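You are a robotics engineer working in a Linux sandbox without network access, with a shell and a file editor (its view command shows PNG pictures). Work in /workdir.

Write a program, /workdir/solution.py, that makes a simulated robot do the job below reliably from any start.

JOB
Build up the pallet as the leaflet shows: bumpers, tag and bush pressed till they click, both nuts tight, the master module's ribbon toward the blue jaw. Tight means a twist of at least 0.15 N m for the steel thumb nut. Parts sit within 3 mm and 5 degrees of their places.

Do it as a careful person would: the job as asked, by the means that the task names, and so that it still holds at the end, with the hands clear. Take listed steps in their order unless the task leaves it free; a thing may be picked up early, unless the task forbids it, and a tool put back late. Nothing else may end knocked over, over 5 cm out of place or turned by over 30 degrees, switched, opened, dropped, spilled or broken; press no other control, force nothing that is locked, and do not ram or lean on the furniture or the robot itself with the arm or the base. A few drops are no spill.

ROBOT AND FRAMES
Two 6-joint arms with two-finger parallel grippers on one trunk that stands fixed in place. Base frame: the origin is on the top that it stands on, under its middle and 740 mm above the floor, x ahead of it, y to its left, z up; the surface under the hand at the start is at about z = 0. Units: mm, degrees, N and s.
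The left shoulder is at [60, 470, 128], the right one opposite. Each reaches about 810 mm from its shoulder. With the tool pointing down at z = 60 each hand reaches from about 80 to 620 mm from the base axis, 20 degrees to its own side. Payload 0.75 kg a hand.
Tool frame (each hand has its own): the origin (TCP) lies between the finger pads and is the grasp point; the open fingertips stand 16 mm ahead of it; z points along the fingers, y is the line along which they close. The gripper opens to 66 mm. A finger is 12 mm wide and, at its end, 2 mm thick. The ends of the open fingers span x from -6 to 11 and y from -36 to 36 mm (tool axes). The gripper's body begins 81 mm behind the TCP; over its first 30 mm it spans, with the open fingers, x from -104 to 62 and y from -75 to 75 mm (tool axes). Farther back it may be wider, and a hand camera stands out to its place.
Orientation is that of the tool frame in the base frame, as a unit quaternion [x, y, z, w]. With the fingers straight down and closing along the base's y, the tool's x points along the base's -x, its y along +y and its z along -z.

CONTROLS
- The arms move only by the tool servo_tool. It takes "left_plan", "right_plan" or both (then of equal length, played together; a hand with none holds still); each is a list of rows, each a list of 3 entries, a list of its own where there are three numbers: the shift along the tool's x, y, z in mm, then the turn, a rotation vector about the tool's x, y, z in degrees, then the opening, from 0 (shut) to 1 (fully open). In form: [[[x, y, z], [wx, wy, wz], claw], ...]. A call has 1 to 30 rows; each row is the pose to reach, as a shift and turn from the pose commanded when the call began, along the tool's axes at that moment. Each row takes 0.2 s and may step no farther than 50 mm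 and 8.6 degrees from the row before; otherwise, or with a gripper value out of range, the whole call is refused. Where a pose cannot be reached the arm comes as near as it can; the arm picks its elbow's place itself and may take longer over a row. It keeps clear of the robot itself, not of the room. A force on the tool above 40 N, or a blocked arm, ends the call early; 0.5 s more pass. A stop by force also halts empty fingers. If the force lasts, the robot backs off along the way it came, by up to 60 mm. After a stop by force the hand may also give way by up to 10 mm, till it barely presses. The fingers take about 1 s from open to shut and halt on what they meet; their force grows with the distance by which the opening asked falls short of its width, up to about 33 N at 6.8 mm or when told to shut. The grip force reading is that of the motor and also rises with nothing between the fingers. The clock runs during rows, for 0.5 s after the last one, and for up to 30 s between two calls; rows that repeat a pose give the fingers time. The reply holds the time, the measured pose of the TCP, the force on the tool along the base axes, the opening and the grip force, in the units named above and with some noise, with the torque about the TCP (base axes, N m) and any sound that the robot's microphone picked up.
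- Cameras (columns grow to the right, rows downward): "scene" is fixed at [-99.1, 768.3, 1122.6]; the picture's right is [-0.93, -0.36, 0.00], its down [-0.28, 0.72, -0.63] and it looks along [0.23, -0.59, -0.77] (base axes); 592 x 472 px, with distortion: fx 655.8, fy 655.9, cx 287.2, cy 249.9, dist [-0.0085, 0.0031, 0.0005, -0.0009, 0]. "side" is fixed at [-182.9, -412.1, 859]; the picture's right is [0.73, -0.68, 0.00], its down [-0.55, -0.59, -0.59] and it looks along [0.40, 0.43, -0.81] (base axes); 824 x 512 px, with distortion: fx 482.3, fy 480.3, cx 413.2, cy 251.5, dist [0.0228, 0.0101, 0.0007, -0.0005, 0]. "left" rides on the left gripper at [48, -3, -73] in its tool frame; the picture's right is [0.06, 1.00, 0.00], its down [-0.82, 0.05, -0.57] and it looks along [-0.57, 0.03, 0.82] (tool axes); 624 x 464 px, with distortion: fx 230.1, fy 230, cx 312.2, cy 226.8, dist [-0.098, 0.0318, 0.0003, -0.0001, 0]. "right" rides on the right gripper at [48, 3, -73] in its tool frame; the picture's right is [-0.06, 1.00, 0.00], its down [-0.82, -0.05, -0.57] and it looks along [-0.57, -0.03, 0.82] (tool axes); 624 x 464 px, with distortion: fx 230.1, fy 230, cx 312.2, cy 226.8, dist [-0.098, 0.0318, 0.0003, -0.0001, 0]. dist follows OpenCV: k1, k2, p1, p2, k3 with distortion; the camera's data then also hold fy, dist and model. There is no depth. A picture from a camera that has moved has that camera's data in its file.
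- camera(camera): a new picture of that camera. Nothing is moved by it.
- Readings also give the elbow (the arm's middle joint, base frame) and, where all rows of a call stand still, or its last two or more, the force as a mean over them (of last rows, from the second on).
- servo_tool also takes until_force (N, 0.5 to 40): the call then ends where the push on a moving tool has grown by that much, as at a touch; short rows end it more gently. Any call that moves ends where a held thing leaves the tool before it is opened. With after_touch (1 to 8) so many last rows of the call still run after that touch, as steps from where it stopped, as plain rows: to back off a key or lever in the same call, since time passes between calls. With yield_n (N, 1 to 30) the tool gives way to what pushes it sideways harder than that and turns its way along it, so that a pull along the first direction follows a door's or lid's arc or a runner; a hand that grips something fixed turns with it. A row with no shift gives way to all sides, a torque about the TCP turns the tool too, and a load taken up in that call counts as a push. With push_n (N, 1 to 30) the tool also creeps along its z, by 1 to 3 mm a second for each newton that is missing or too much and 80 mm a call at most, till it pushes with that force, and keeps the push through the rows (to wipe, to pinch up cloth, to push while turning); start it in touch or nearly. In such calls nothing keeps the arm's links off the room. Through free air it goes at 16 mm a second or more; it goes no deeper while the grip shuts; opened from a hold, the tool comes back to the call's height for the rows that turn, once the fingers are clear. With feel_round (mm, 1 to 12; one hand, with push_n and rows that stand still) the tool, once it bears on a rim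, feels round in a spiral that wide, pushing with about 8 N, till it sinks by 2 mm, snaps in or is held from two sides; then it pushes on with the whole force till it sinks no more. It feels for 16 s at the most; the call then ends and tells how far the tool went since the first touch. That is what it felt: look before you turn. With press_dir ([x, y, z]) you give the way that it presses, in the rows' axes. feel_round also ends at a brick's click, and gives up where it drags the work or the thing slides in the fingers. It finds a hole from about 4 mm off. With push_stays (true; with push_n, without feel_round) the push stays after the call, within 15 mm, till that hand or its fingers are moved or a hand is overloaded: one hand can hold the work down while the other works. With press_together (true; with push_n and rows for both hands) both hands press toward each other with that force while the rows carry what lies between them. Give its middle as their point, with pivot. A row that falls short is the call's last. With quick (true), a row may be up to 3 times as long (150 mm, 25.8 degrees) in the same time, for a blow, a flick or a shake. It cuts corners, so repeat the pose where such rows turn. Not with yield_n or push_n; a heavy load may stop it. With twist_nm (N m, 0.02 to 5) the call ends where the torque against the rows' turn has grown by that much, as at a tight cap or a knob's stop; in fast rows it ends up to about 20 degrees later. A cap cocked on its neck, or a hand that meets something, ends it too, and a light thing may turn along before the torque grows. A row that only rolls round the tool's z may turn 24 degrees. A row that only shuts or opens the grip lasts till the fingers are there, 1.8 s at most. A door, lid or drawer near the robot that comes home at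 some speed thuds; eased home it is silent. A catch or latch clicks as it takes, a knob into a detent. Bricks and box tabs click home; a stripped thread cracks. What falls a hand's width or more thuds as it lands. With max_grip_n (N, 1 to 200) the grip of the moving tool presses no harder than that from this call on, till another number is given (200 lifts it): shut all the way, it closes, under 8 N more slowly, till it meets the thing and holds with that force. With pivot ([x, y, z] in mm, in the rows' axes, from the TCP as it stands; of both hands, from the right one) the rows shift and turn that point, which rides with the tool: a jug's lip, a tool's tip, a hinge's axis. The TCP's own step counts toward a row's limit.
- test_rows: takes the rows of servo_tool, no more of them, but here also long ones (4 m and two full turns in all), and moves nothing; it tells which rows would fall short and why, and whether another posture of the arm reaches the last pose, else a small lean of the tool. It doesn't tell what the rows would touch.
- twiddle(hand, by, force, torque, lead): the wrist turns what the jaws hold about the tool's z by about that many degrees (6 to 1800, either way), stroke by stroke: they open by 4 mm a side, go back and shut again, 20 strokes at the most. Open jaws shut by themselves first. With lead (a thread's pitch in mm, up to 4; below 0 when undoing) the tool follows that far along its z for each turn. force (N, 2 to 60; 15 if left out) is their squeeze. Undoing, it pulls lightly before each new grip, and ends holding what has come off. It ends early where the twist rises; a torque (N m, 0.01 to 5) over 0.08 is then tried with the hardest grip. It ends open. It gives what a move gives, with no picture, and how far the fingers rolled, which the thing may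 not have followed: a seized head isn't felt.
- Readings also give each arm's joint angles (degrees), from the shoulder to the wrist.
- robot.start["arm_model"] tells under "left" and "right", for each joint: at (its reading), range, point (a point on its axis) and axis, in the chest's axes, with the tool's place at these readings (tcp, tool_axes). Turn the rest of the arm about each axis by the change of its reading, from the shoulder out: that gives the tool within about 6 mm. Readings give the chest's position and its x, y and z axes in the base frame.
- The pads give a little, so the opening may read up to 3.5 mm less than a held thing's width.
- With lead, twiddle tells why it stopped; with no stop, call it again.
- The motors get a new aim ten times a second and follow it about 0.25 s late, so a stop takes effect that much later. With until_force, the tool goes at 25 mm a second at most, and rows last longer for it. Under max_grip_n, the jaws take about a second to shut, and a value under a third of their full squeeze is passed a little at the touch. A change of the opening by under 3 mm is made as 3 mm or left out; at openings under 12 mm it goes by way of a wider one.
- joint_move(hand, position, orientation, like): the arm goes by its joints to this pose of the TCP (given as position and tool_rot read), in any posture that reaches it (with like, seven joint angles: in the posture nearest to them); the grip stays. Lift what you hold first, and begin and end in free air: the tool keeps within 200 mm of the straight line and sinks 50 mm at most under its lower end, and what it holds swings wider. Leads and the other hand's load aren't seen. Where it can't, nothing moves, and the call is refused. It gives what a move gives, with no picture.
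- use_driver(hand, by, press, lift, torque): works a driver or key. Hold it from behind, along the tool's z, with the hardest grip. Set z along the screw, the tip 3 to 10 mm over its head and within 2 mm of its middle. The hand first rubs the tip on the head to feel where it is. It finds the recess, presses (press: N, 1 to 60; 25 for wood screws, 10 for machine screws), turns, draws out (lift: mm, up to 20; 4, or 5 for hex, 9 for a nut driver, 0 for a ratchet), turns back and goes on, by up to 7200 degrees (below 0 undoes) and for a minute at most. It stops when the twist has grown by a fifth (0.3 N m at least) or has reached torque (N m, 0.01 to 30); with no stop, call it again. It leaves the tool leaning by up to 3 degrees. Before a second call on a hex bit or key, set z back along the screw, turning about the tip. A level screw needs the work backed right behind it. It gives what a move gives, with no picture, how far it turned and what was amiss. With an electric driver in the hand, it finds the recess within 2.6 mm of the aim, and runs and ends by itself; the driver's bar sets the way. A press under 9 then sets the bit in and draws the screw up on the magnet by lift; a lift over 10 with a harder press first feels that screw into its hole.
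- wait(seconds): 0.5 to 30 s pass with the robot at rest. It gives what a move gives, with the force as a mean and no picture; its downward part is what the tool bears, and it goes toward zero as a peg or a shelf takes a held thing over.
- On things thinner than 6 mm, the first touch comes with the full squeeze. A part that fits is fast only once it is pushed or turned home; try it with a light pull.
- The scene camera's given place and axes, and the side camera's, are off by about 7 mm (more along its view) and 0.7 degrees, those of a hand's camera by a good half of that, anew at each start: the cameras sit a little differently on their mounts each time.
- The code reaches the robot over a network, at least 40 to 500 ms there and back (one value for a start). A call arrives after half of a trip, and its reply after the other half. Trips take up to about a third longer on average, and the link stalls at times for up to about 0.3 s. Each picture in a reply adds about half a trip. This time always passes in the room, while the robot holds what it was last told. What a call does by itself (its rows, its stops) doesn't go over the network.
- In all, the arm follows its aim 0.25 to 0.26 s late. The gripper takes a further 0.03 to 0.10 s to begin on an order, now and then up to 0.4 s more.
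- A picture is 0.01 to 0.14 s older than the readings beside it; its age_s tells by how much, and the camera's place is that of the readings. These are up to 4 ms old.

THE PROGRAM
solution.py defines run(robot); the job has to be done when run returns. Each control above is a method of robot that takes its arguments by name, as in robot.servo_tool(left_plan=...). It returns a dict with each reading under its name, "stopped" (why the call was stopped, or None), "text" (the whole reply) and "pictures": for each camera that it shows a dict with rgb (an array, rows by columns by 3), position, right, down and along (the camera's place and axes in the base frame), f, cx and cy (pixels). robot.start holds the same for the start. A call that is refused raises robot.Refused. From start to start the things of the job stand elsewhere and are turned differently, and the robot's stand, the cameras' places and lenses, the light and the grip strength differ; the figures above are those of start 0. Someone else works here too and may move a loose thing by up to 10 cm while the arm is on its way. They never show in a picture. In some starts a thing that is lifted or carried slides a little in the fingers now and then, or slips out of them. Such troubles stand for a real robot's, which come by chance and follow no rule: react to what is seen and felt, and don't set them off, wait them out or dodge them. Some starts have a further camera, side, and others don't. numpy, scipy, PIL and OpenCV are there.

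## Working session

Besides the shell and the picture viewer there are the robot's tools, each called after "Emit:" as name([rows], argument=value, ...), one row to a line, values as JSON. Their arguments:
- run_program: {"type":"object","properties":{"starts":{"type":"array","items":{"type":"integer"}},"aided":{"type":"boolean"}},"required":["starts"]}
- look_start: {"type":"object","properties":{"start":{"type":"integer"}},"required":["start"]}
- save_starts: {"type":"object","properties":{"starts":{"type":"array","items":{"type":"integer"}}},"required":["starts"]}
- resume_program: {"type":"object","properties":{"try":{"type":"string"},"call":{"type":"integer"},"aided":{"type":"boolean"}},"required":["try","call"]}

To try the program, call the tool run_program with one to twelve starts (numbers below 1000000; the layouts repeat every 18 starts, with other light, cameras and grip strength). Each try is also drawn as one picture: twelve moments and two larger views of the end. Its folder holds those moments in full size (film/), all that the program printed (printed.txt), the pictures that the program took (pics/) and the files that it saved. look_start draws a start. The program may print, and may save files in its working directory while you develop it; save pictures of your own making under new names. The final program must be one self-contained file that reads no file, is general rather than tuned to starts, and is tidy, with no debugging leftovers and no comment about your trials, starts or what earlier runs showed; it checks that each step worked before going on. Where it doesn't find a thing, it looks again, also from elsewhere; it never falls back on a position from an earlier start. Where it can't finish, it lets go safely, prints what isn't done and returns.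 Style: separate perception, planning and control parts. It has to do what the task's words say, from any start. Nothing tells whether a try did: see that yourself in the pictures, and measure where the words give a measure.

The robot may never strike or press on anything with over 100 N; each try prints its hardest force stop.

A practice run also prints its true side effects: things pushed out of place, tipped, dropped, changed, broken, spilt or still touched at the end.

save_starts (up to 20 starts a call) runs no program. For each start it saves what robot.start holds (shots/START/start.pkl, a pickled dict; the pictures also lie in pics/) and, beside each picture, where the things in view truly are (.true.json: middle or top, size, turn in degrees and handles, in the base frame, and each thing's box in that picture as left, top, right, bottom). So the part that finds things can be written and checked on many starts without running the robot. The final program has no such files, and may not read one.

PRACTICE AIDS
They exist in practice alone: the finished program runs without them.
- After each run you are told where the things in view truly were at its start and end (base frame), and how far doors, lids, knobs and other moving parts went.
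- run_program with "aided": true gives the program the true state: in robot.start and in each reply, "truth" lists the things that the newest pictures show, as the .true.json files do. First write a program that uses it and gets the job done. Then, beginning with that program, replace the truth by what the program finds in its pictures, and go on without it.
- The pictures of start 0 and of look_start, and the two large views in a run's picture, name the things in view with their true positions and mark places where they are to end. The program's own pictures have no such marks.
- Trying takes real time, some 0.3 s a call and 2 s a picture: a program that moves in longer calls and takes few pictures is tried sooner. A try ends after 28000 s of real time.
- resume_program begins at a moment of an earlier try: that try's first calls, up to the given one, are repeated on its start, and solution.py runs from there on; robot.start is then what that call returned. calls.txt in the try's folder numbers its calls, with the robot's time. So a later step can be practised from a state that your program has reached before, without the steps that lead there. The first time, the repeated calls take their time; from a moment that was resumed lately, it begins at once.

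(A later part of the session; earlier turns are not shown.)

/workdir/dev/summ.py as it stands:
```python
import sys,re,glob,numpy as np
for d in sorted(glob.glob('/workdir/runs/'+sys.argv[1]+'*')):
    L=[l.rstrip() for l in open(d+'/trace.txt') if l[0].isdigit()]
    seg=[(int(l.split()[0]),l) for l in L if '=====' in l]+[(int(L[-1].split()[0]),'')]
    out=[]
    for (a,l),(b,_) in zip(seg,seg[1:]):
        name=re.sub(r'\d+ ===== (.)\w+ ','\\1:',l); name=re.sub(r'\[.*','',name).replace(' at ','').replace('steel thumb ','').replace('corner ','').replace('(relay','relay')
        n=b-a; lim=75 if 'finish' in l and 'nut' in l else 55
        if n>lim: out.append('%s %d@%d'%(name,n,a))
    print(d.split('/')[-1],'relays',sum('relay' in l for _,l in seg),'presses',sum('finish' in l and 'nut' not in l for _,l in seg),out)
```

Emit:
run_program(starts=[168,172,173,174,175,176,177,178,179,180,181,182], aided=true)

```text
start 168: the program ran to its end; ended at 1418 s after 1077 calls; force stops 0; side effects: none; picture: runs/052_start168/film.png
truly, at the start (base frame, mm): switch target middle [244.0, -126.0, 10.0], turned 25.0 degrees; spacer pillar middle [267.0, 460.0, 14.0], turned -90.0 degrees; spacer pillar middle [313.0, -276.0, 14.0], turned -65.0 degrees; nest plate middle [331.0, 390.0, 13.0], turned -90.0 degrees; nest insert middle [311.0, -112.0, 11.0], turned -65.0 degrees; jaw block middle [341.0, -176.0, 15.0], turned -65.0 degrees; master module middle [368.0, -236.0, 18.0], turned 115.0 degrees; lens sleeve middle [268.0, 330.0, 16.0], turned -90.0 degrees; corner bumper middle [202.0, 459.0, 11.0], turned -90.0 degrees; corner bumper middle [254.0, -303.0, 11.0], turned -65.0 degrees; corner bumper middle [203.0, 401.0, 11.0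], turned -90.0 degrees; corner bumper middle [230.0, -251.0, 11.0], turned -65.0 degrees; steel thumb nut middle [268.0, 400.0, 12.0], turned -90.0 degrees; steel thumb nut middle [288.0, -222.0, 12.0], turned -65.0 degrees; data tag middle [203.0, 339.0, 11.0], turned -90.0 degrees; sleeve bush middle [204.0, -194.0, 11.0], turned -65.0 degrees
truly, at the end (base frame, mm): switch target middle [220.0, 59.0, 20.0], turned 92.0 degrees; spacer pillar middle [274.0, 146.0, 24.0], turned -86.0 degrees; spacer pillar middle [280.0, 29.0, 24.0], turned -120.0 degrees; nest plate middle [277.0, 87.0, 42.0], turned -87.0 degrees; nest insert middle [277.0, 100.0, 49.0], turned -87.0 degrees; jaw block middle [278.0, 68.0, 52.0], turned -87.0 degrees; master module middle [277.0, 99.0, 66.0], turned -87.0 degrees; lens sleeve middle [334.0, 91.0, 29.0], turned -87.0 degrees; corner bumper middle [339.0, 157.0, 21.0], turned -42.0 degrees; corner bumper middle [346.0, 25.0, 21.0], turned -62.0 degrees; corner bumper middle [214.0, 18.0, 21.0], turned -177.0 degrees; corner bumper middle [207.0, 150.0, 21.0], turned -32.0 degrees; steel thumb nut middle [274.0, 146.0, 49.0], turned -111.0 degrees; steel thumb nut middle [280.0, 30.0, 49.0], turned -102.0 degrees; data tag middle [217.0, 111.0, 21.0], turned -117.0 degrees; sleeve bush middle [335.0, 91.0, 21.0], turned -47.0 degrees
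Trying again: the spacer pillar isn't where it was seen
Trying again: the spacer pillar isn't where it was seen
Trying again: the spacer pillar isn't where it was seen
The pallet is built up.

start 172: the program ran to its end; ended at 1377 s after 768 calls; force stops 0; side effects: none; picture: runs/052_start172/film.png
truly, at the start (base frame, mm): switch target middle [271.0, -140.0, 10.0], turned -11.0 degrees; spacer pillar middle [278.0, 423.0, 14.0], turned -97.0 degrees; spacer pillar middle [238.0, -302.0, 14.0], turned -101.0 degrees; nest plate middle [332.0, 346.0, 13.0], turned -97.0 degrees; nest insert middle [333.0, -168.0, 11.0], turned -101.0 degrees; jaw block middle [320.0, -237.0, 15.0], turned -101.0 degrees; master module middle [306.0, -302.0, 18.0], turned 79.0 degrees; lens sleeve middle [262.0, 294.0, 16.0], turned -97.0 degrees; corner bumper middle [214.0, 431.0, 11.0], turned -97.0 degrees; corner bumper middle [174.0, -289.0, 11.0], turned -101.0 degrees; corner bumper middle [207.0, 373.0, 11.0], turned -97.0 degrees; corner bumper middle [186.0, -232.0, 11.0], turned -101.0 degrees; steel thumb nut middle [271.0, 363.0, 12.0], turned -97.0 degrees; steel thumb nut middle [250.0, -243.0, 12.0], turned -101.0 degrees; data tag middle [199.0, 312.0, 11.0], turned -97.0 degrees; sleeve bush middle [198.0, -171.0, 11.0], turned -101.0 degrees
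truly, at the end (base frame, mm): switch target middle [163.0, 29.0, 20.0], turned -90.0 degrees; spacer pillar middle [222.0, -3.0, 24.0], turned -97.0 degrees; spacer pillar middle [220.0, 113.0, 24.0], turned -117.0 degrees; nest plate middle [221.0, 55.0, 42.0], turned -89.0 degrees; nest insert middle [221.0, 68.0, 49.0], turned -89.0 degrees; jaw block middle [221.0, 36.0, 52.0], turned 91.0 degrees; master module middle [220.0, 68.0, 66.0], turned -89.0 degrees; lens sleeve middle [278.0, 56.0, 29.0], turned -100.0 degrees; corner bumper middle [154.0, 120.0, 21.0], turned 36.0 degrees; corner bumper middle [288.0, -10.0, 21.0], turned -97.0 degrees; corner bumper middle [286.0, 122.0, 21.0], turned -52.0 degrees; corner bumper middle [156.0, -12.0, 21.0], turned -102.0 degrees; steel thumb nut middle [220.0, 113.0, 49.0], turned -114.0 degrees; steel thumb nut middle [222.0, -3.0, 49.0], turned -124.0 degrees; data tag middle [162.0, 80.0, 21.0], turned -111.0 degrees; sleeve bush middle [279.0, 56.0, 21.0], turned -103.0 degrees
The pallet is built up.

start 173: the program ran to its end; ended at 1519 s after 909 calls; force stops 0; side effects: none; picture: runs/052_start173/film.png
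truly, at the start (base frame, mm): switch target middle [259.0, -93.0, 10.0], turned 17.0 degrees; spacer pillar middle [328.0, 468.0, 14.0], turned -95.0 degrees; spacer pillar middle [307.0, -251.0, 14.0], turned -73.0 degrees; nest plate middle [385.0, 393.0, 13.0], turned -95.0 degrees; nest insert middle [328.0, -88.0, 11.0], turned -73.0 degrees; jaw block middle [348.0, -155.0, 15.0], turned -73.0 degrees; master module middle [368.0, -219.0, 18.0], turned 107.0 degrees; lens sleeve middle [317.0, 338.0, 16.0], turned -95.0 degrees; corner bumper middle [263.0, 473.0, 11.0], turned -95.0 degrees; corner bumper middle [245.0, -270.0, 11.0], turned -73.0 degrees; corner bumper middle [258.0, 415.0, 11.0], turned -95.0 degrees; corner bumper middle [228.0, -214.0, 11.0], turned -73.0 degrees; steel thumb nut middle [323.0, 408.0, 12.0], turned -95.0 degrees; steel thumb nut middle [290.0, -193.0, 12.0], turned -73.0 degrees; data tag middle [253.0, 354.0, 11.0], turned -95.0 degrees; sleeve bush middle [210.0, -155.0, 11.0], turned -73.0 degrees
truly, at the end (base frame, mm): switch target middle [217.0, 83.0, 20.0], turned 92.0 degrees; spacer pillar middle [273.0, 168.0, 24.0], turned -94.0 degrees; spacer pillar middle [275.0, 53.0, 24.0], turned -72.0 degrees; nest plate middle [275.0, 111.0, 42.0], turned -88.0 degrees; nest insert middle [275.0, 123.0, 49.0], turned -89.0 degrees; jaw block middle [276.0, 91.0, 52.0], turned -89.0 degrees; master module middle [274.0, 122.0, 66.0], turned -89.0 degrees; lens sleeve middle [332.0, 112.0, 29.0], turned -94.0 degrees; corner bumper middle [206.0, 175.0, 21.0], turned -93.0 degrees; corner bumper middle [342.0, 46.0, 21.0], turned -73.0 degrees; corner bumper middle [210.0, 43.0, 21.0], turned -94.0 degrees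; corner bumper middle [338.0, 178.0, 21.0], turned -41.0 degrees; steel thumb nut middle [272.0, 168.0, 49.0], turned -117.0 degrees; steel thumb nut middle [276.0, 53.0, 49.0], turned -93.0 degrees; data tag middle [215.0, 135.0, 21.0], turned -124.0 degrees; sleeve bush middle [332.0, 112.0, 21.0], turned 16.0 degrees
The pallet is built up.

start 174: the program ran to its end; ended at 1056 s after 789 calls; force stops 0; side effects: none; picture: runs/052_start174/film.png
truly, at the start (base frame, mm): switch target middle [312.0, -215.0, 10.0], turned -28.0 degrees; spacer pillar middle [243.0, 369.0, 14.0], turned -85.0 degrees; spacer pillar middle [235.0, -361.0, 14.0], turned -118.0 degrees; nest plate middle [312.0, 305.0, 13.0], turned -85.0 degrees; nest insert middle [364.0, -259.0, 11.0], turned -118.0 degrees; jaw block middle [332.0, -321.0, 15.0], turned -118.0 degrees; master module middle [301.0, -381.0, 18.0], turned 62.0 degrees; lens sleeve middle [254.0, 240.0, 16.0], turned -85.0 degrees; corner bumper middle [179.0, 364.0, 11.0], turned -85.0 degrees; corner bumper middle [178.0, -331.0, 11.0], turned -118.0 degrees; corner bumper middle [183.0, 306.0, 11.0], turned -85.0 degrees; corner bumper middle [205.0, -280.0, 11.0], turned -118.0 degrees; steel thumb nut middle [248.0, 309.0, 12.0], turned -85.0 degrees; steel thumb nut middle [263.0, -308.0, 12.0], turned -118.0 degrees; data tag middle [189.0, 244.0, 11.0], turned -85.0 degrees; sleeve bush middle [233.0, -225.0, 11.0], turned -118.0 degrees
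truly, at the end (base frame, mm): switch target middle [214.0, -26.0, 20.0], turned -90.0 degrees; spacer pillar middle [273.0, 56.0, 24.0], turned -85.0 degrees; spacer pillar middle [272.0, -59.0, 24.0], turned -118.0 degrees; nest plate middle [273.0, -1.0, 42.0], turned -90.0 degrees; nest insert middle [273.0, 11.0, 49.0], turned -90.0 degrees; jaw block middle [273.0, -20.0, 52.0], turned -90.0 degrees; master module middle [273.0, 11.0, 66.0], turned -90.0 degrees; lens sleeve middle [330.0, -2.0, 29.0], turned -81.0 degrees; corner bumper middle [339.0, 64.0, 21.0], turned -10.0 degrees; corner bumper middle [338.0, -68.0, 21.0], turned -142.0 degrees; corner bumper middle [207.0, 65.0, 21.0], turned -101.0 degrees; corner bumper middle [206.0, -67.0, 21.0], turned -102.0 degrees; steel thumb nut middle [273.0, 57.0, 49.0], turned -108.0 degrees; steel thumb nut middle [272.0, -59.0, 49.0], turned -140.0 degrees; data tag middle [214.0, 25.0, 21.0], turned -86.0 degrees; sleeve bush middle [330.0, -2.0, 21.0], turned -104.0 degrees
Trying again: the corner bumper isn't where it was seen
Trying again: the sleeve bush at (0, 58) doesn't click
The pallet is built up.

start 175: the program ran to its end; ended at 963 s after 677 calls; force stops 0; side effects: none; picture: runs/052_start175/film.png
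truly, at the start (base frame, mm): switch target middle [154.0, -146.0, 10.0], turned 0.0 degrees; spacer pillar middle [240.0, 345.0, 14.0], turned -77.0 degrees; spacer pillar middle [154.0, -311.0, 14.0], turned -90.0 degrees; nest plate middle [317.0, 291.0, 13.0], turned -77.0 degrees; nest insert middle [221.0, -160.0, 11.0], turned -90.0 degrees; jaw block middle [221.0, -230.0, 15.0], turned -90.0 degrees; master module middle [221.0, -297.0, 18.0], turned 90.0 degrees; lens sleeve middle [269.0, 219.0, 16.0], turned -77.0 degrees; corner bumper middle [177.0, 331.0, 11.0], turned -77.0 degrees; corner bumper middle [89.0, -311.0, 11.0], turned -90.0 degrees; corner bumper middle [189.0, 275.0, 11.0], turned -77.0 degrees; corner bumper middle [89.0, -253.0, 11.0], turned -90.0 degrees; steel thumb nut middle [253.0, 287.0, 12.0], turned -77.0 degrees; steel thumb nut middle [154.0, -251.0, 12.0], turned -90.0 degrees; data tag middle [203.0, 214.0, 11.0], turned -77.0 degrees; sleeve bush middle [89.0, -191.0, 11.0], turned -90.0 degrees
truly, at the end (base frame, mm): switch target middle [165.0, -29.0, 20.0], turned -90.0 degrees; spacer pillar middle [223.0, 55.0, 24.0], turned -78.0 degrees; spacer pillar middle [222.0, -61.0, 24.0], turned 179.0 degrees; nest plate middle [222.0, -2.0, 42.0], turned -90.0 degrees; nest insert middle [223.0, 10.0, 49.0], turned -90.0 degrees; jaw block middle [223.0, -21.0, 52.0], turned -90.0 degrees; master module middle [223.0, 10.0, 66.0], turned -90.0 degrees; lens sleeve middle [280.0, -3.0, 29.0], turned -77.0 degrees; corner bumper middle [289.0, 63.0, 21.0], turned -3.0 degrees; corner bumper middle [288.0, -69.0, 21.0], turned 149.0 degrees; corner bumper middle [157.0, 64.0, 21.0], turned -108.0 degrees; corner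 bumper middle [156.0, -68.0, 21.0], turned -91.0 degrees; steel thumb nut middle [223.0, 55.0, 49.0], turned -103.0 degrees; steel thumb nut middle [222.0, -61.0, 49.0], turned -116.0 degrees; data tag middle [164.0, 24.0, 21.0], turned -93.0 degrees; sleeve bush middle [280.0, -3.0, 21.0], turned -92.0 degrees
The pallet is built up.

start 176: the program ran to its end; ended at 1321 s after 963 calls; force stops 0; side effects: none; picture: runs/052_start176/film.png
truly, at the start (base frame, mm): switch target middle [255.0, -123.0, 10.0], turned -31.0 degrees; spacer pillar middle [276.0, 466.0, 14.0], turned -97.0 degrees; spacer pillar middle [171.0, -265.0, 14.0], turned -121.0 degrees; nest plate middle [330.0, 389.0, 13.0], turned -97.0 degrees; nest insert middle [305.0, -170.0, 11.0], turned -121.0 degrees; jaw block middle [270.0, -230.0, 15.0], turned -121.0 degrees; master module middle [235.0, -288.0, 18.0], turned 59.0 degrees; lens sleeve middle [260.0, 337.0, 16.0], turned -97.0 degrees; corner bumper middle [212.0, 474.0, 11.0], turned -97.0 degrees; corner bumper middle [115.0, -232.0, 11.0], turned -121.0 degrees; corner bumper middle [205.0, 417.0, 11.0], turned -97.0 degrees; corner bumper middle [145.0, -182.0, 11.0], turned -121.0 degrees; steel thumb nut middle [269.0, 406.0, 12.0], turned -97.0 degrees; steel thumb nut middle [202.0, -213.0, 12.0], turned -121.0 degrees; data tag middle [197.0, 355.0, 11.0], turned -97.0 degrees; sleeve bush middle [176.0, -128.0, 11.0], turned -121.0 degrees
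truly, at the end (base frame, mm): switch target middle [213.0, 78.0, 20.0], turned -90.0 degrees; spacer pillar middle [271.0, 161.0, 24.0], turned -97.0 degrees; spacer pillar middle [271.0, 46.0, 24.0], turned -120.0 degrees; nest plate middle [271.0, 103.0, 42.0], turned -90.0 degrees; nest insert middle [272.0, 115.0, 49.0], turned 90.0 degrees; jaw block middle [271.0, 84.0, 52.0], turned 89.0 degrees; master module middle [271.0, 115.0, 66.0], turned -90.0 degrees; lens sleeve middle [329.0, 104.0, 29.0], turned -99.0 degrees; corner bumper middle [337.0, 170.0, 21.0], turned -52.0 degrees; corner bumper middle [205.0, 169.0, 21.0], turned -30.0 degrees; corner bumper middle [337.0, 38.0, 21.0], turned -128.0 degrees; corner bumper middle [205.0, 37.0, 21.0], turned -105.0 degrees; steel thumb nut middle [271.0, 162.0, 49.0], turned -125.0 degrees; steel thumb nut middle [271.0, 46.0, 49.0], turned -148.0 degrees; data tag middle [213.0, 129.0, 21.0], turned 143.0 degrees; sleeve bush middle [329.0, 104.0, 21.0], turned -106.0 degrees
Trying again: the nest plate at (0, 0) doesn't go in
The pallet is built up.

start 177: the program ran to its end; ended at 1186 s after 768 calls; force stops 0; side effects: none; picture: runs/052_start177/film.png
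truly, at the start (base frame, mm): switch target middle [249.0, -308.0, 10.0], turned 19.0 degrees; spacer pillar middle [197.0, 246.0, 14.0], turned -69.0 degrees; spacer pillar middle [301.0, -465.0, 14.0], turned -71.0 degrees; nest plate middle [281.0, 203.0, 13.0], turned -69.0 degrees; nest insert middle [317.0, -301.0, 11.0], turned -71.0 degrees; jaw block middle [339.0, -368.0, 15.0], turned -71.0 degrees; master module middle [361.0, -431.0, 18.0], turned 109.0 degrees; lens sleeve middle [244.0, 125.0, 16.0], turned -69.0 degrees; corner bumper middle [136.0, 223.0, 11.0], turned -69.0 degrees; corner bumper middle [240.0, -485.0, 11.0], turned -71.0 degrees; corner bumper middle [157.0, 169.0, 11.0], turned -69.0 degrees; corner bumper middle [221.0, -430.0, 11.0], turned -71.0 degrees; steel thumb nut middle [219.0, 190.0, 12.0], turned -69.0 degrees; steel thumb nut middle [282.0, -408.0, 12.0], turned -71.0 degrees; data tag middle [179.0, 111.0, 11.0], turned -69.0 degrees; sleeve bush middle [201.0, -372.0, 11.0], turned -71.0 degrees
truly, at the end (base frame, mm): switch target middle [215.0, -126.0, 20.0], turned -91.0 degrees; spacer pillar middle [275.0, -43.0, 24.0], turned -71.0 degrees; spacer pillar middle [272.0, -159.0, 24.0], turned -74.0 degrees; nest plate middle [274.0, -101.0, 42.0], turned -91.0 degrees; nest insert middle [274.0, -89.0, 49.0], turned -91.0 degrees; jaw block middle [274.0, -120.0, 52.0], turned -91.0 degrees; master module middle [275.0, -89.0, 66.0], turned -91.0 degrees; lens sleeve middle [331.0, -103.0, 29.0], turned -161.0 degrees; corner bumper middle [206.0, -166.0, 21.0], turned -85.0 degrees; corner bumper middle [338.0, -169.0, 21.0], turned -88.0 degrees; corner bumper middle [341.0, -37.0, 21.0], turned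 -85.0 degrees; corner bumper middle [209.0, -34.0, 21.0], turned 32.0 degrees; steel thumb nut middle [275.0, -43.0, 49.0], turned -106.0 degrees; steel thumb nut middle [272.0, -159.0, 49.0], turned -94.0 degrees; data tag middle [216.0, -74.0, 21.0], turned -69.0 degrees; sleeve bush middle [331.0, -103.0, 21.0], turned -88.0 degrees
The pallet is built up.

start 178: the program ran to its end; ended at 1322 s after 784 calls; force stops 0; side effects: none; picture: runs/052_start178/film.png
truly, at the start (base frame, mm): switch target middle [286.0, -202.0, 10.0], turned -2.0 degrees; spacer pillar middle [216.0, 290.0, 14.0], turned -115.0 degrees; spacer pillar middle [281.0, -367.0, 14.0], turned -92.0 degrees; nest plate middle [244.0, 200.0, 13.0], turned -115.0 degrees; nest insert middle [352.0, -218.0, 11.0], turned -92.0 degrees; jaw block middle [351.0, -288.0, 15.0], turned -92.0 degrees; master module middle [349.0, -355.0, 18.0], turned 88.0 degrees; lens sleeve middle [161.0, 172.0, 16.0], turned -115.0 degrees; corner bumper middle [157.0, 317.0, 11.0], turned -115.0 degrees; corner bumper middle [216.0, -365.0, 11.0], turned -92.0 degrees; corner bumper middle [132.0, 265.0, 11.0], turned -115.0 degrees; corner bumper middle [218.0, -307.0, 11.0], turned -92.0 degrees; steel thumb nut middle [191.0, 236.0, 12.0], turned -115.0 degrees; steel thumb nut middle [283.0, -307.0, 12.0], turned -92.0 degrees; data tag middle [106.0, 208.0, 11.0], turned -115.0 degrees; sleeve bush middle [220.0, -245.0, 11.0], turned -92.0 degrees
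truly, at the end (base frame, mm): switch target middle [167.0, -77.0, 20.0], turned -90.0 degrees; spacer pillar middle [224.0, -110.0, 24.0], turned 3.0 degrees; spacer pillar middle [225.0, 6.0, 24.0], turned -92.0 degrees; nest plate middle [225.0, -51.0, 42.0], turned -90.0 degrees; nest insert middle [226.0, -39.0, 49.0], turned -91.0 degrees; jaw block middle [226.0, -71.0, 52.0], turned -91.0 degrees; master module middle [226.0, -38.0, 66.0], turned -91.0 degrees; lens sleeve middle [283.0, -52.0, 29.0], turned -115.0 degrees; corner bumper middle [291.0, 14.0, 21.0], turned -41.0 degrees; corner bumper middle [291.0, -118.0, 21.0], turned -122.0 degrees; corner bumper middle [159.0, 15.0, 21.0], turned -145.0 degrees; corner bumper middle [159.0, -117.0, 21.0], turned -62.0 degrees; steel thumb nut middle [225.0, -110.0, 49.0], turned 73.0 degrees; steel thumb nut middle [225.0, 6.0, 49.0], turned -114.0 degrees; data tag middle [167.0, -25.0, 21.0], turned -116.0 degrees; sleeve bush middle [283.0, -52.0, 21.0], turned -93.0 degrees
Trying again: the steel thumb nut isn't where it was seen
The pallet is built up.

start 179: the program ran to its end; ended at 1220 s after 786 calls; force stops 0; side effects: none; picture: runs/052_start179/film.png
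truly, at the start (base frame, mm): switch target middle [152.0, -156.0, 10.0], turned 20.0 degrees; spacer pillar middle [324.0, 420.0, 14.0], turned -118.0 degrees; spacer pillar middle [208.0, -311.0, 14.0], turned -70.0 degrees; nest plate middle [346.0, 328.0, 13.0], turned -118.0 degrees; nest insert middle [220.0, -148.0, 11.0], turned -70.0 degrees; jaw block middle [244.0, -213.0, 15.0], turned -70.0 degrees; master module middle [267.0, -276.0, 18.0], turned 110.0 degrees; lens sleeve middle [262.0, 305.0, 16.0], turned -118.0 degrees; corner bumper middle [267.0, 451.0, 11.0], turned -118.0 degrees; corner bumper middle [147.0, -334.0, 11.0], turned -70.0 degrees; corner bumper middle [239.0, 400.0, 11.0], turned -118.0 degrees; corner bumper middle [128.0, -279.0, 11.0], turned -70.0 degrees; steel thumb nut middle [296.0, 367.0, 12.0], turned -118.0 degrees; steel thumb nut middle [188.0, -255.0, 12.0], turned -70.0 degrees; data tag middle [210.0, 345.0, 11.0], turned -118.0 degrees; sleeve bush middle [106.0, -221.0, 11.0], turned -70.0 degrees
truly, at the end (base frame, mm): switch target middle [214.0, 30.0, 20.0], turned 89.0 degrees; spacer pillar middle [273.0, 112.0, 24.0], turned -120.0 degrees; spacer pillar middle [270.0, -3.0, 24.0], turned -71.0 degrees; nest plate middle [272.0, 54.0, 42.0], turned -91.0 degrees; nest insert middle [272.0, 66.0, 49.0], turned -91.0 degrees; jaw block middle [272.0, 35.0, 52.0], turned -91.0 degrees; master module middle [272.0, 67.0, 66.0], turned -91.0 degrees; lens sleeve middle [329.0, 53.0, 29.0], turned -119.0 degrees; corner bumper middle [205.0, -10.0, 21.0], turned -120.0 degrees; corner bumper middle [207.0, 122.0, 21.0], turned 65.0 degrees; corner bumper middle [339.0, 119.0, 21.0], turned -121.0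 degrees; corner bumper middle [337.0, -13.0, 21.0], turned -72.0 degrees; steel thumb nut middle [273.0, 112.0, 49.0], turned -144.0 degrees; steel thumb nut middle [271.0, -4.0, 49.0], turned -117.0 degrees; data tag middle [214.0, 82.0, 21.0], turned 150.0 degrees; sleeve bush middle [330.0, 53.0, 21.0], turned -75.0 degrees
Trying again: the steel thumb nut isn't where it was seen
The pallet is built up.

start 180: the program ran to its end; ended at 1096 s after 751 calls; force stops 0; side effects: none; picture: runs/052_start180/film.png
truly, at the start (base frame, mm): switch target middle [201.0, -188.0, 10.0], turned 17.0 degrees; spacer pillar middle [269.0, 376.0, 14.0], turned -70.0 degrees; spacer pillar middle [249.0, -346.0, 14.0], turned -73.0 degrees; nest plate middle [352.0, 331.0, 13.0], turned -70.0 degrees; nest insert middle [269.0, -183.0, 11.0], turned -73.0 degrees; jaw block middle [290.0, -249.0, 15.0], turned -73.0 degrees; master module middle [310.0, -313.0, 18.0], turned 107.0 degrees; lens sleeve middle [313.0, 254.0, 16.0], turned -70.0 degrees; corner bumper middle [208.0, 354.0, 11.0], turned -70.0 degrees; corner bumper middle [187.0, -365.0, 11.0], turned -73.0 degrees; corner bumper middle [228.0, 299.0, 11.0], turned -70.0 degrees; corner bumper middle [170.0, -309.0, 11.0], turned -73.0 degrees; steel thumb nut middle [289.0, 320.0, 12.0], turned -70.0 degrees; steel thumb nut middle [232.0, -288.0, 12.0], turned -73.0 degrees; data tag middle [249.0, 241.0, 11.0], turned -70.0 degrees; sleeve bush middle [152.0, -250.0, 11.0], turned -73.0 degrees
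truly, at the end (base frame, mm): switch target middle [213.0, -25.0, 20.0], turned 89.0 degrees; spacer pillar middle [272.0, 58.0, 24.0], turned 15.0 degrees; spacer pillar middle [270.0, -58.0, 24.0], turned -75.0 degrees; nest plate middle [271.0, 1.0, 42.0], turned -91.0 degrees; nest insert middle [272.0, 12.0, 49.0], turned -91.0 degrees; jaw block middle [271.0, -18.0, 52.0], turned -91.0 degrees; master module middle [272.0, 12.0, 66.0], turned -91.0 degrees; lens sleeve middle [329.0, -1.0, 29.0], turned -73.0 degrees; corner bumper middle [338.0, 65.0, 21.0], turned -27.0 degrees; corner bumper middle [204.0, -65.0, 21.0], turned 75.0 degrees; corner bumper middle [206.0, 67.0, 21.0], turned -103.0 degrees; corner bumper middle [336.0, -67.0, 21.0], turned -120.0 degrees; steel thumb nut middle [272.0, 58.0, 49.0], turned -96.0 degrees; steel thumb nut middle [271.0, -58.0, 49.0], turned -97.0 degrees; data tag middle [214.0, 27.0, 21.0], turned -87.0 degrees; sleeve bush middle [329.0, -1.0, 21.0], turned -75.0 degrees
Trying again: the spacer pillar isn't where it was seen
The pallet is built up.

start 181: the program ran to its end; ended at 1357 s after 875 calls; force stops 0; side effects: none; picture: runs/052_start181/film.png
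truly, at the start (base frame, mm): switch target middle [217.0, -113.0, 10.0], turned 13.0 degrees; spacer pillar middle [289.0, 414.0, 14.0], turned -92.0 degrees; spacer pillar middle [253.0, -274.0, 14.0], turned -77.0 degrees; nest plate middle [350.0, 342.0, 13.0], turned -92.0 degrees; nest insert middle [286.0, -113.0, 11.0], turned -77.0 degrees; jaw block middle [301.0, -182.0, 15.0], turned -77.0 degrees; master module middle [316.0, -247.0, 18.0], turned 103.0 degrees; lens sleeve middle [285.0, 284.0, 16.0], turned -92.0 degrees; corner bumper middle [224.0, 416.0, 11.0], turned -92.0 degrees; corner bumper middle [190.0, -288.0, 11.0], turned -77.0 degrees; corner bumper middle [222.0, 358.0, 11.0], turned -92.0 degrees; corner bumper middle [177.0, -232.0, 11.0], turned -77.0 degrees; steel thumb nut middle [287.0, 354.0, 12.0], turned -92.0 degrees; steel thumb nut middle [240.0, -216.0, 12.0], turned -77.0 degrees; data tag middle [220.0, 296.0, 11.0], turned -92.0 degrees; sleeve bush middle [164.0, -171.0, 11.0], turned -77.0 degrees
truly, at the end (base frame, mm): switch target middle [211.0, 80.0, 20.0], turned 88.0 degrees; spacer pillar middle [271.0, 162.0, 24.0], turned -94.0 degrees; spacer pillar middle [268.0, 46.0, 24.0], turned -82.0 degrees; nest plate middle [269.0, 105.0, 42.0], turned -92.0 degrees; nest insert middle [270.0, 116.0, 49.0], turned 88.0 degrees; jaw block middle [269.0, 85.0, 52.0], turned -91.0 degrees; master module middle [270.0, 117.0, 66.0], turned -92.0 degrees; lens sleeve middle [327.0, 103.0, 29.0], turned -93.0 degrees; corner bumper middle [334.0, 37.0, 21.0], turned -93.0 degrees; corner bumper middle [202.0, 40.0, 21.0], turned -49.0 degrees; corner bumper middle [205.0, 172.0, 21.0], turned -44.0 degrees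; corner bumper middle [337.0, 169.0, 21.0], turned 26.0 degrees; steel thumb nut middle [271.0, 162.0, 49.0], turned -114.0 degrees; steel thumb nut middle [268.0, 46.0, 49.0], turned -109.0 degrees; data tag middle [212.0, 132.0, 21.0], turned -109.0 degrees; sleeve bush middle [328.0, 103.0, 21.0], turned -66.0 degrees
Trying again: the corner bumper isn't where it was seen
The pallet is built up.

start 182: the program ran to its end; ended at 1158 s after 767 calls; force stops 0; side effects: none; picture: runs/052_start182/film.png
truly, at the start (base frame, mm): switch target middle [249.0, -205.0, 10.0], turned 6.0 degrees; spacer pillar middle [165.0, 294.0, 14.0], turned -68.0 degrees; spacer pillar middle [267.0, -369.0, 14.0], turned -84.0 degrees; nest plate middle [250.0, 253.0, 13.0], turned -68.0 degrees; nest insert middle [317.0, -213.0, 11.0], turned -84.0 degrees; jaw block middle [325.0, -282.0, 15.0], turned -84.0 degrees; master module middle [333.0, -349.0, 18.0], turned 96.0 degrees; lens sleeve middle [214.0, 174.0, 16.0], turned -68.0 degrees; corner bumper middle [105.0, 270.0, 11.0], turned -68.0 degrees; corner bumper middle [203.0, -377.0, 11.0], turned -84.0 degrees; corner bumper middle [127.0, 216.0, 11.0], turned -68.0 degrees; corner bumper middle [196.0, -319.0, 11.0], turned -84.0 degrees; steel thumb nut middle [188.0, 239.0, 12.0], turned -68.0 degrees; steel thumb nut middle [261.0, -310.0, 12.0], turned -84.0 degrees; data tag middle [150.0, 159.0, 11.0], turned -68.0 degrees; sleeve bush middle [189.0, -257.0, 11.0], turned -84.0 degrees
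truly, at the end (base frame, mm): switch target middle [163.0, -78.0, 20.0], turned 89.0 degrees; spacer pillar middle [220.0, -112.0, 24.0], turned 123.0 degrees; spacer pillar middle [223.0, 4.0, 24.0], turned -85.0 degrees; nest plate middle [221.0, -54.0, 42.0], turned -91.0 degrees; nest insert middle [222.0, -41.0, 49.0], turned -91.0 degrees; jaw block middle [221.0, -73.0, 52.0], turned -91.0 degrees; master module middle [223.0, -41.0, 66.0], turned -91.0 degrees; lens sleeve middle [279.0, -55.0, 29.0], turned -69.0 degrees; corner bumper middle [289.0, 11.0, 21.0], turned -69.0 degrees; corner bumper middle [154.0, -118.0, 21.0], turned 141.0 degrees; corner bumper middle [157.0, 14.0, 21.0], turned -69.0 degrees; corner bumper middle [286.0, -121.0, 21.0], turned -85.0 degrees; steel thumb nut middle [220.0, -112.0, 49.0], turned 26.0 degrees; steel thumb nut middle [223.0, 4.0, 49.0], turned -108.0 degrees; data tag middle [164.0, -26.0, 21.0], turned -70.0 degrees; sleeve bush middle [279.0, -55.0, 21.0], turned -83.0 degrees
The pallet is built up.
```

```bash
cd /workdir; python3 dev/summ.py 052; grep -E "=====|again.*pillar|PRINT|TRUTH|pallet|found .*pillar" runs/052_start168/trace.txt | awk '$1>250 && $1<760' | cut -c1-130; echo; awk '/=====.*finish sleeve bush/{p=1} /=====.*pillar/{p=0} p' runs/052_start174/trace.txt | cut -c1-130; awk '/=====.*nest plate/{p=1} /=====.*nut/{p=0} p' runs/052_start176/trace.txt | grep -v "  low" | cut -c1-130
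```

```text
052_start168 relays 5 presses 2 ['r:spacer pillar(58, 0)  80@350', 'r:spacer pillar(58, 0)  203@438']
052_start172 relays 1 presses 2 ['l:finish nut(58, 0) 78@447']
052_start173 relays 5 presses 2 ['l:nest plate(0, 0)  104@400', 'l:finish nut(58, 0) 77@644']
052_start174 relays 0 presses 3 ['r:spacer pillar(58, 0)  95@300', 'r:finish nut(58, 0) 77@494']
052_start175 relays 0 presses 1 []
052_start176 relays 5 presses 1 ['l:nest plate(0, 0)  174@370', 'l:finish nut(58, 0) 78@709']
052_start177 relays 4 presses 1 []
052_start178 relays 3 presses 1 ['r:finish nut(-58, 0) 81@456']
052_start179 relays 3 presses 2 []
052_start180 relays 0 presses 3 ['l:nest plate(0, 0)  69@366']
052_start181 relays 5 presses 1 ['r:spacer pillar(58, 0)  61@346', 'l:nest plate(0, 0)  70@407']
052_start182 relays 2 presses 2 ['l:nest plate(0, 0)  60@359']
272 ===== left sleeve bush at (0, 58) [157.7 -64.1 -0.9] 10.37
302 TRUTH [-6.5 3.9] (15.00 29.00) 0 -50.00
302 ===== left finish sleeve bush at (0, 58)
314 TRUTH [-6.4 4.1] (14.00 28.00) 0 -50.00
314 ===== left spacer pillar at (-58, 0) [275.5 459.1 2.3] 7.92
318 again spacer pillar 0.75 68 [0.6 -0.6 1.0 -0.2 -0.2 0.0]
320 again spacer pillar 0.55 92 [0.2 -0.5 0.4 0.2 0.0 0.0]
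350 TRUTH [-6.8 4.0] (14.00 34.00) 0 -90.00
350 ===== right spacer pillar at (58, 0) [312.0 -276.3 14.2] 15.98
354 again spacer pillar 0.37 65 [3.5 -2.5 -3.2 -0.9 0.9 -0.0]
354 PRINT Trying again: the spacer pillar isn't where it was seen
430 found ((pillar 0.60))
430 ===== right spacer pillar at (58, 0) [316.5 -278.9 5.8] 15.85
432 again spacer pillar 0.41 67 [0.2 -1.3 1.0 -0.0 1.6 -0.0]
432 PRINT Trying again: the spacer pillar isn't where it was seen
434 found ((pillar 0.56))
434 ===== right spacer pillar at (58, 0) [315.5 -282.2 7.8] 16.22
436 again spacer pillar 0.46 68 [-0.8 2.0 0.5 -1.0 0.4 -0.0]
436 PRINT Trying again: the spacer pillar isn't where it was seen
438 found ((pillar 0.55))
438 ===== right spacer pillar at (58, 0) [315.4 -282.4 7.5] 16.85
440 again spacer pillar 0.63 69 [-0.9 1.3 1.4 -0.8 -0.9 -0.0]
442 again spacer pillar 0.72 88 [0.2 -0.0 -3.9 -0.3 0.0 0.0]
493 pallet right 0.91 148 5.45
541 pallet right 0.93 154 3.57
579 pallet right 0.93 158 3.43
623 pallet right 0.90 153 5.47
641 TRUTH [-4.9 3.2] (14.00 34.00) 0 -121.00
641 ===== left nest plate at (0, 0) [338.3 388.8 5.4] 10.04
670 TRUTH [-5.6 2.8] (34.00 51.00) 0 -88.00
670 ===== left steel thumb nut at (-58, 0) [275.5 398.4 5.7] 12.29
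704 TRUTH [-5.8 3.9] (48.00 63.00) 0 -148.00
704 ===== left finish steel thumb nut at (-58, 0)
744 pallet left 0.94 170 3.16

260 ===== left finish sleeve bush at (0, 58)
266   low [-0.7 1.7 10.8 -0.2] 0.00 10.73 
267   low [-0.4 1.6 9.7 -0.1] 2.63 9.64 
268   low [-0.0 0.6 9.8 0.2] 3.21 9.79 
269   low [0.3 0.3 9.6 0.2] 4.38 11.01 
270   low [0.6 0.0 9.6 0.1] 5.28 11.81 
271   press [0.9 -0.2 1.5] 6.42 None
272   press [1.3 -0.8 0.9] 11.05 None
273   press [1.5 -1.1 0.8] 15.00 None
274   press [1.6 -1.2 0.7] 18.10 None
275   press [1.8 -1.5 0.5] 22.16 None
276   press [2.0 -1.8 0.5] 24.99 None
277   press [2.1 -1.9 0.4] 26.32 None
278   press [2.2 -1.9 0.3] 28.28 None
279   press [2.3 -2.0 0.2] 30.70 None
280   press [2.2 -2.2 0.2] 35.66 None
280 pushed [2.2 -2.2 0.2] 38.07 None
283 at seat ((0.69 95 [-0.3 0.6 1.0 2.4 0.4 -0.0]) (0.70 115 [-0.7 -1.5 4.2 -0.3 3.4 -0.0]))
283 TRUTH [1.4 -1.9] (15.00 29.00) 0 -105.00
283 PRINT Trying again: the sleeve bush at (0, 58) doesn't click
283 STATE
283 ===== right finish sleeve bush at (0, 58)
289   low [0.1 -0.8 10.7 -0.3] 0.00 4.40 
290   low [0.6 -0.5 9.6 0.1] 2.98 5.82 
291   low [0.6 -0.4 9.5 0.2] 5.00 7.23 
292   press [0.7 -0.4 1.5] 8.41 None
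293   press [0.7 -0.2 1.4] 14.57 None
294   press [0.8 -0.1 1.3] 17.94 None
295   press [0.8 -0.1 1.3] 18.87 None
296   press [0.8 -0.2 1.2] 21.54 None
297   press [0.3 -0.1 0.5] 25.17 snap
297 pushed [0.3 -0.1 0.5] 27.61 snap
300 at seat ((0.72 89 [0.1 0.5 -0.1 2.5 -0.2 0.0]) (0.39 119 [-0.7 -4.9 7.7 2.3 0.1 0.0]))
300 TRUTH [1.2 -1.9] (14.00 28.00) 0 -104.00
300 STATE
370 ===== left nest plate at (0, 0) [334.1 386.3 6.4] 10.99
374 again nest plate 0.67 250 [-0.9 0.4 -1.6 -0.4 0.7 0.1]
376 again nest plate 0.67 269 [-0.4 0.2 0.1 -0.1 -0.0 -0.0]
379 closed 53.40 [-0.3 -0.1 -0.2 0.1 0.2 0.1]
382 held (0.79 0.79) 269 [-0.0 -0.1 0.3 0.1 -0.1 0.3]
385 still 0.84 0.79
398 seated  plate [0.2 -0.1 8.2]
403 still 0.85 0.79
416 seated  plate [0.3 -0.5 4.0]
421 still 0.28 0.79
421 held (0.87 0.87) 264 [0.2 -0.1 0.5 0.0 -2.3 0.1]
432 seated  plate [0.2 -0.5 8.1]
437 still 0.27 0.87
437 held (0.88 0.88) 271 [-0.2 -0.0 0.5 0.0 0.5 0.1]
449 still 0.30 0.88
449 held (0.88 0.88) 266 [0.0 -0.1 0.6 -0.2 -1.6 0.1]
461 seated  plate [0.4 -0.2 8.0]
466 still 0.40 0.88
466 held (0.84 0.84) 270 [-0.0 -0.1 0.7 -0.0 0.3 0.0]
481 seated  plate [0.3 -0.8 3.9]
487 still 0.38 0.84
487 held (0.86 0.86) 274 [-0.4 -0.1 0.7 -0.4 2.2 0.0]
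498 seated  plate [0.4 0.7 8.0]
503 still 0.25 0.86
503 held (0.89 0.89) 268 [-0.1 -0.1 0.9 -0.1 -0.2 0.0]
514 still 0.27 0.89
514 held (0.88 0.88) 275 [-0.4 -0.1 0.9 -0.5 2.6 0.0]
528 seated  plate [0.6 -0.1 8.0]
530 PRINT Trying again: the nest plate at (0, 0) doesn't go in
530 STATE
534 still 0.31 0.88
534 held (0.59 0.58) 270 [-0.2 0.0 1.0 0.2 0.6 -0.0]
544 ===== left nest plate at (0, 0) [336.1 387.3 5.3] 7.54
546 again nest plate 0.69 246 [0.7 -0.2 -0.5 0.7 0.4 -0.1]
548 again nest plate 0.67 268 [-0.7 0.3 0.1 -0.2 -0.1 0.1]
551 closed 53.40 [-0.1 0.4 -0.1 -0.2 0.2 -0.2]
554 held (0.78 0.78) 268 [-0.2 -0.0 0.2 0.3 -0.1 -0.2]
557 still 0.85 0.78
566 seated  plate [0.4 -0.1 -0.1]
570 at seat ((0.97 220 [0.1 -0.2 -0.2 0.1 -0.0 -0.3]) (0.97 220 [0.1 -0.2 -0.1 0.1 -0.0 -0.3]))
570 TRUTH [-3.1 1.3] (34.00 51.00) 0 -90.00
570 STATE
```

```bash
cd /workdir; awk '$1>=385 && $1<=530' runs/052_start176/trace.txt | grep -E "  low|seated|held" | cut -c1-75 | awk '{printf "%s%s", $0, (NR%2? "  ||  ":"\n")}' | cut -c1-150
```

```text
385   low [-0.7 -0.3 6.2 0.0] 0.00 4.21   ||  386   low [0.9 -0.2 4.8 0.0] 0.75 5.30 
387   low [-0.2 -0.4 2.8 -0.2] -1.13 5.80   ||  388   low [-0.2 -0.1 0.4 0.1] -0.76 5.87 
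389   low [0.0 -0.1 -1.7 0.1] 0.34 4.80   ||  389   low [0.0 -0.1 15.6 0.1] 0.34 4.80 
390   low [0.1 -0.1 14.1 -0.2] 9.93 6.10   ||  391   low [0.1 -0.1 14.1 -0.2] 5.77 5.12 
391   low [0.1 -0.1 14.1 -0.2] 5.77 5.12   ||  392   low [0.1 -0.1 14.1 -0.2] 8.55 7.11 
393   low [0.1 -0.1 14.1 -0.2] 10.75 8.33   ||  394   low [0.1 -0.1 14.1 -0.2] 10.14 8.45 
395   low [0.1 -0.1 14.2 -0.1] 9.31 8.89   ||  396   low [0.2 -0.1 14.1 -0.1] 12.23 9.71 
397   low [0.2 -0.1 14.2 -0.1] 11.64 9.10   ||  398   low [0.2 -0.1 14.2 -0.1] 12.18 8.78 
398 seated  plate [0.2 -0.1 8.2]  ||  403   low [-0.3 -0.3 7.2 0.2] 0.00 5.53 
404   low [0.0 -0.4 5.1 0.2] -0.88 5.91   ||  405   low [0.0 -0.9 2.8 0.0] -0.00 6.10 
406   low [-0.2 0.2 -0.0 0.1] -1.50 5.77   ||  406   low [-0.2 0.2 17.3 0.1] -1.50 5.77 
407   low [-0.1 0.3 14.1 0.1] 0.26 6.31   ||  408   low [-0.1 0.3 14.0 0.1] 13.25 9.08 
409   low [-0.1 0.3 14.0 0.1] 9.74 8.08   ||  409   low [-0.1 0.3 14.0 0.1] 9.74 8.08 
410   low [0.0 0.2 14.0 0.1] 9.57 8.70   ||  411   low [0.0 0.2 14.0 0.1] 11.92 9.42 
412   low [0.6 -0.1 12.6 -0.6] 2.98 7.56   ||  413   low [0.3 -0.5 10.7 -0.4] 2.69 7.64 
414   low [0.4 -0.4 10.0 -0.3] 8.37 8.93   ||  415   low [0.4 -0.4 10.0 -0.2] 11.01 10.23 
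416   low [0.3 -0.5 10.0 -0.2] 11.00 10.21   ||  416 seated  plate [0.3 -0.5 4.0]
421 held (0.87 0.87) 264 [0.2 -0.1 0.5 0.0 -2.3 0.1]  ||  421   low [0.1 0.0 8.2 0.0] 0.00 5.96 
422   low [0.2 0.2 6.4 0.0] 1.21 6.72   ||  423   low [0.3 0.2 3.2 0.1] 0.05 6.02 
424   low [0.1 -0.1 1.2 0.0] -0.56 6.42   ||  425   low [0.2 0.0 -0.5 0.0] -1.66 6.56 
425   low [0.2 0.0 16.8 0.0] -1.66 6.56   ||  426   low [0.2 -0.2 14.3 0.1] 2.56 7.79 
427   low [0.1 -0.3 14.2 0.0] 12.95 9.40   ||  428   low [0.1 -0.4 14.2 0.0] 11.09 8.39 
428   low [0.1 -0.4 14.2 0.0] 11.09 8.39   ||  429   low [0.1 -0.4 14.2 0.0] 10.45 8.35 
430   low [0.1 -0.4 14.2 0.0] 10.49 8.63   ||  431   low [0.2 -0.4 14.1 0.1] 11.61 8.77 
432   low [0.2 -0.5 14.1 -0.0] 10.20 8.48   ||  432 seated  plate [0.2 -0.5 8.1]
437 held (0.88 0.88) 271 [-0.2 -0.0 0.5 0.0 0.5 0.1]  ||  437   low [-0.4 -0.7 8.4 -0.1] 0.00 6.55 
438   low [-0.2 -1.3 6.8 -0.4] 1.25 7.47   ||  439   low [-0.3 -0.9 4.6 -0.3] 8.65 7.75 
440   low [-0.3 -1.0 4.6 -0.3] 5.91 6.91   ||  441   low [-0.2 -0.9 4.6 -0.1] 5.27 7.44 
442   low [-0.1 -0.8 4.7 -0.1] 6.48 8.31   ||  449 held (0.88 0.88) 266 [0.0 -0.1 0.6 -0.2 -1.6 0.1]
449   low [0.6 0.6 7.0 0.3] 0.00 6.56   ||  450   low [-0.0 0.1 4.2 0.0] 0.57 6.26 
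451   low [0.1 0.1 2.5 -0.2] 2.92 7.11   ||  452   low [0.3 -0.2 0.4 0.0] 1.94 7.02 
452   low [0.3 -0.2 17.7 0.0] 1.94 7.02   ||  453   low [0.3 0.1 15.4 0.1] 2.56 6.73 
454   low [0.3 -0.1 14.2 0.1] 2.87 7.26   ||  455   low [0.3 -0.2 14.0 0.1] 10.16 8.61 
456   low [0.4 -0.1 14.0 0.0] 10.03 7.60   ||  456   low [0.4 -0.1 14.0 0.0] 10.03 7.60 
457   low [0.4 -0.1 14.0 0.0] 8.72 8.09   ||  458   low [0.4 -0.1 14.0 0.1] 13.08 9.19 
459   low [0.4 -0.1 14.0 0.1] 10.45 8.20   ||  460   low [0.4 -0.2 14.0 0.1] 10.13 8.47 
461   low [0.4 -0.2 14.0 0.1] 10.80 8.90   ||  461 seated  plate [0.4 -0.2 8.0]
466 held (0.84 0.84) 270 [-0.0 -0.1 0.7 -0.0 0.3 0.0]  ||  466   low [0.2 -0.1 8.4 -0.3] 0.00 7.00 
467   low [0.2 -0.1 4.9 -0.3] -0.47 5.99   ||  468   low [-0.3 -0.3 2.5 0.2] 0.14 5.99 
469   low [-0.5 0.2 -0.1 0.3] 1.09 5.96   ||  469   low [-0.5 0.2 17.2 0.3] 1.09 5.96 
470   low [0.0 -0.1 14.6 -0.1] -0.16 5.82   ||  471   low [0.1 0.0 12.4 -0.0] 0.76 6.64 
472   low [0.5 -0.2 10.6 -0.0] 3.08 7.48   ||  473   low [0.5 -0.2 10.2 -0.1] 7.87 8.52 
474   low [0.5 -0.3 10.1 -0.1] 9.42 7.48   ||  474   low [0.5 -0.3 10.1 -0.1] 9.42 7.48 
475   low [0.5 -0.5 10.2 -0.0] 10.09 8.27   ||  476   low [0.5 -0.6 10.2 -0.0] 10.46 8.73 
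477   low [0.4 -0.8 10.0 -0.1] 10.90 8.80   ||  478   low [0.3 -0.8 10.0 -0.0] 8.71 8.84 
479   low [0.3 -0.8 10.0 -0.0] 8.16 9.97   ||  480   low [0.3 -0.8 9.9 -0.0] 11.65 11.28 
481   low [0.3 -0.8 9.9 -0.0] 11.72 10.94   ||  481 seated  plate [0.3 -0.8 3.9]
487 held (0.86 0.86) 274 [-0.4 -0.1 0.7 -0.4 2.2 0.0]  ||  487   low [0.5 -0.2 7.2 -0.2] -0.00 5.59 
488   low [0.0 0.5 4.9 0.2] -0.38 5.75   ||  489   low [0.0 0.6 2.0 0.2] 0.29 5.44 
490   low [0.3 0.8 -1.3 0.0] 0.10 4.61   ||  490   low [0.3 0.8 16.0 0.0] 0.10 4.61 
491   low [0.2 0.8 15.2 0.0] 3.43 6.76   ||  492   low [0.4 1.0 14.4 0.0] 5.51 7.25 
493   low [0.4 0.7 14.0 0.0] 8.53 7.09   ||  493   low [0.4 0.7 14.0 0.0] 8.53 7.09 
494   low [0.4 0.7 14.0 0.0] 10.83 8.31   ||  495   low [0.4 0.7 14.0 0.0] 11.43 8.40 
496   low [0.4 0.6 14.0 0.0] 11.51 8.20   ||  497   low [0.4 0.7 14.0 0.0] 10.38 7.93 
498   low [0.4 0.7 14.0 0.1] 11.43 8.24   ||  498 seated  plate [0.4 0.7 8.0]
503 held (0.89 0.89) 268 [-0.1 -0.1 0.9 -0.1 -0.2 0.0]  ||  503   low [0.0 -0.5 7.4 0.1] -0.00 6.35 
504   low [0.1 -0.4 6.0 0.1] -0.67 7.44   ||  505   low [-0.1 -0.6 4.7 0.1] 5.36 8.61 
506   low [0.0 -0.6 4.6 0.1] 8.77 9.33   ||  507   low [-0.1 -0.6 4.6 0.1] 5.43 8.47 
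508   low [-0.1 -0.6 4.6 0.1] 6.91 9.23   ||  509   low [-0.1 -0.6 4.6 0.1] 7.85 9.28 
514 held (0.88 0.88) 275 [-0.4 -0.1 0.9 -0.5 2.6 0.0]  ||  514   low [0.3 -0.4 6.5 0.2] -0.00 5.09 
515   low [0.9 -0.3 5.6 -0.2] 0.80 6.59   ||  516   low [0.7 0.6 2.8 -0.0] 0.30 6.26 
517   low [0.6 0.4 0.6 0.0] 0.66 6.54   ||  518   low [0.8 0.6 -0.9 0.1] 2.13 6.18 
518   low [0.8 0.6 16.4 0.1] 2.13 6.18   ||  519   low [0.8 0.5 15.9 0.1] 3.02 7.61 
520   low [0.8 -0.1 15.8 0.1] 3.45 9.00   ||  521   low [0.6 -0.2 14.5 0.0] 4.25 8.96 
522   low [0.6 -0.1 14.1 0.1] 10.83 9.42   ||  523   low [0.6 -0.1 14.1 0.1] 9.70 8.43 
523   low [0.6 -0.1 14.1 0.1] 9.70 8.43   ||  524   low [0.6 -0.1 14.1 0.1] 8.94 9.07 
525   low [0.6 -0.1 14.1 0.1] 10.98 10.06   ||  526   low [0.6 -0.1 14.0 0.1] 11.58 9.98 
527   low [0.6 -0.1 14.0 0.1] 10.78 9.67   ||  528   low [0.6 -0.1 14.0 0.1] 10.45 9.79 
528 seated  plate [0.6 -0.1 8.0]  ||  
```

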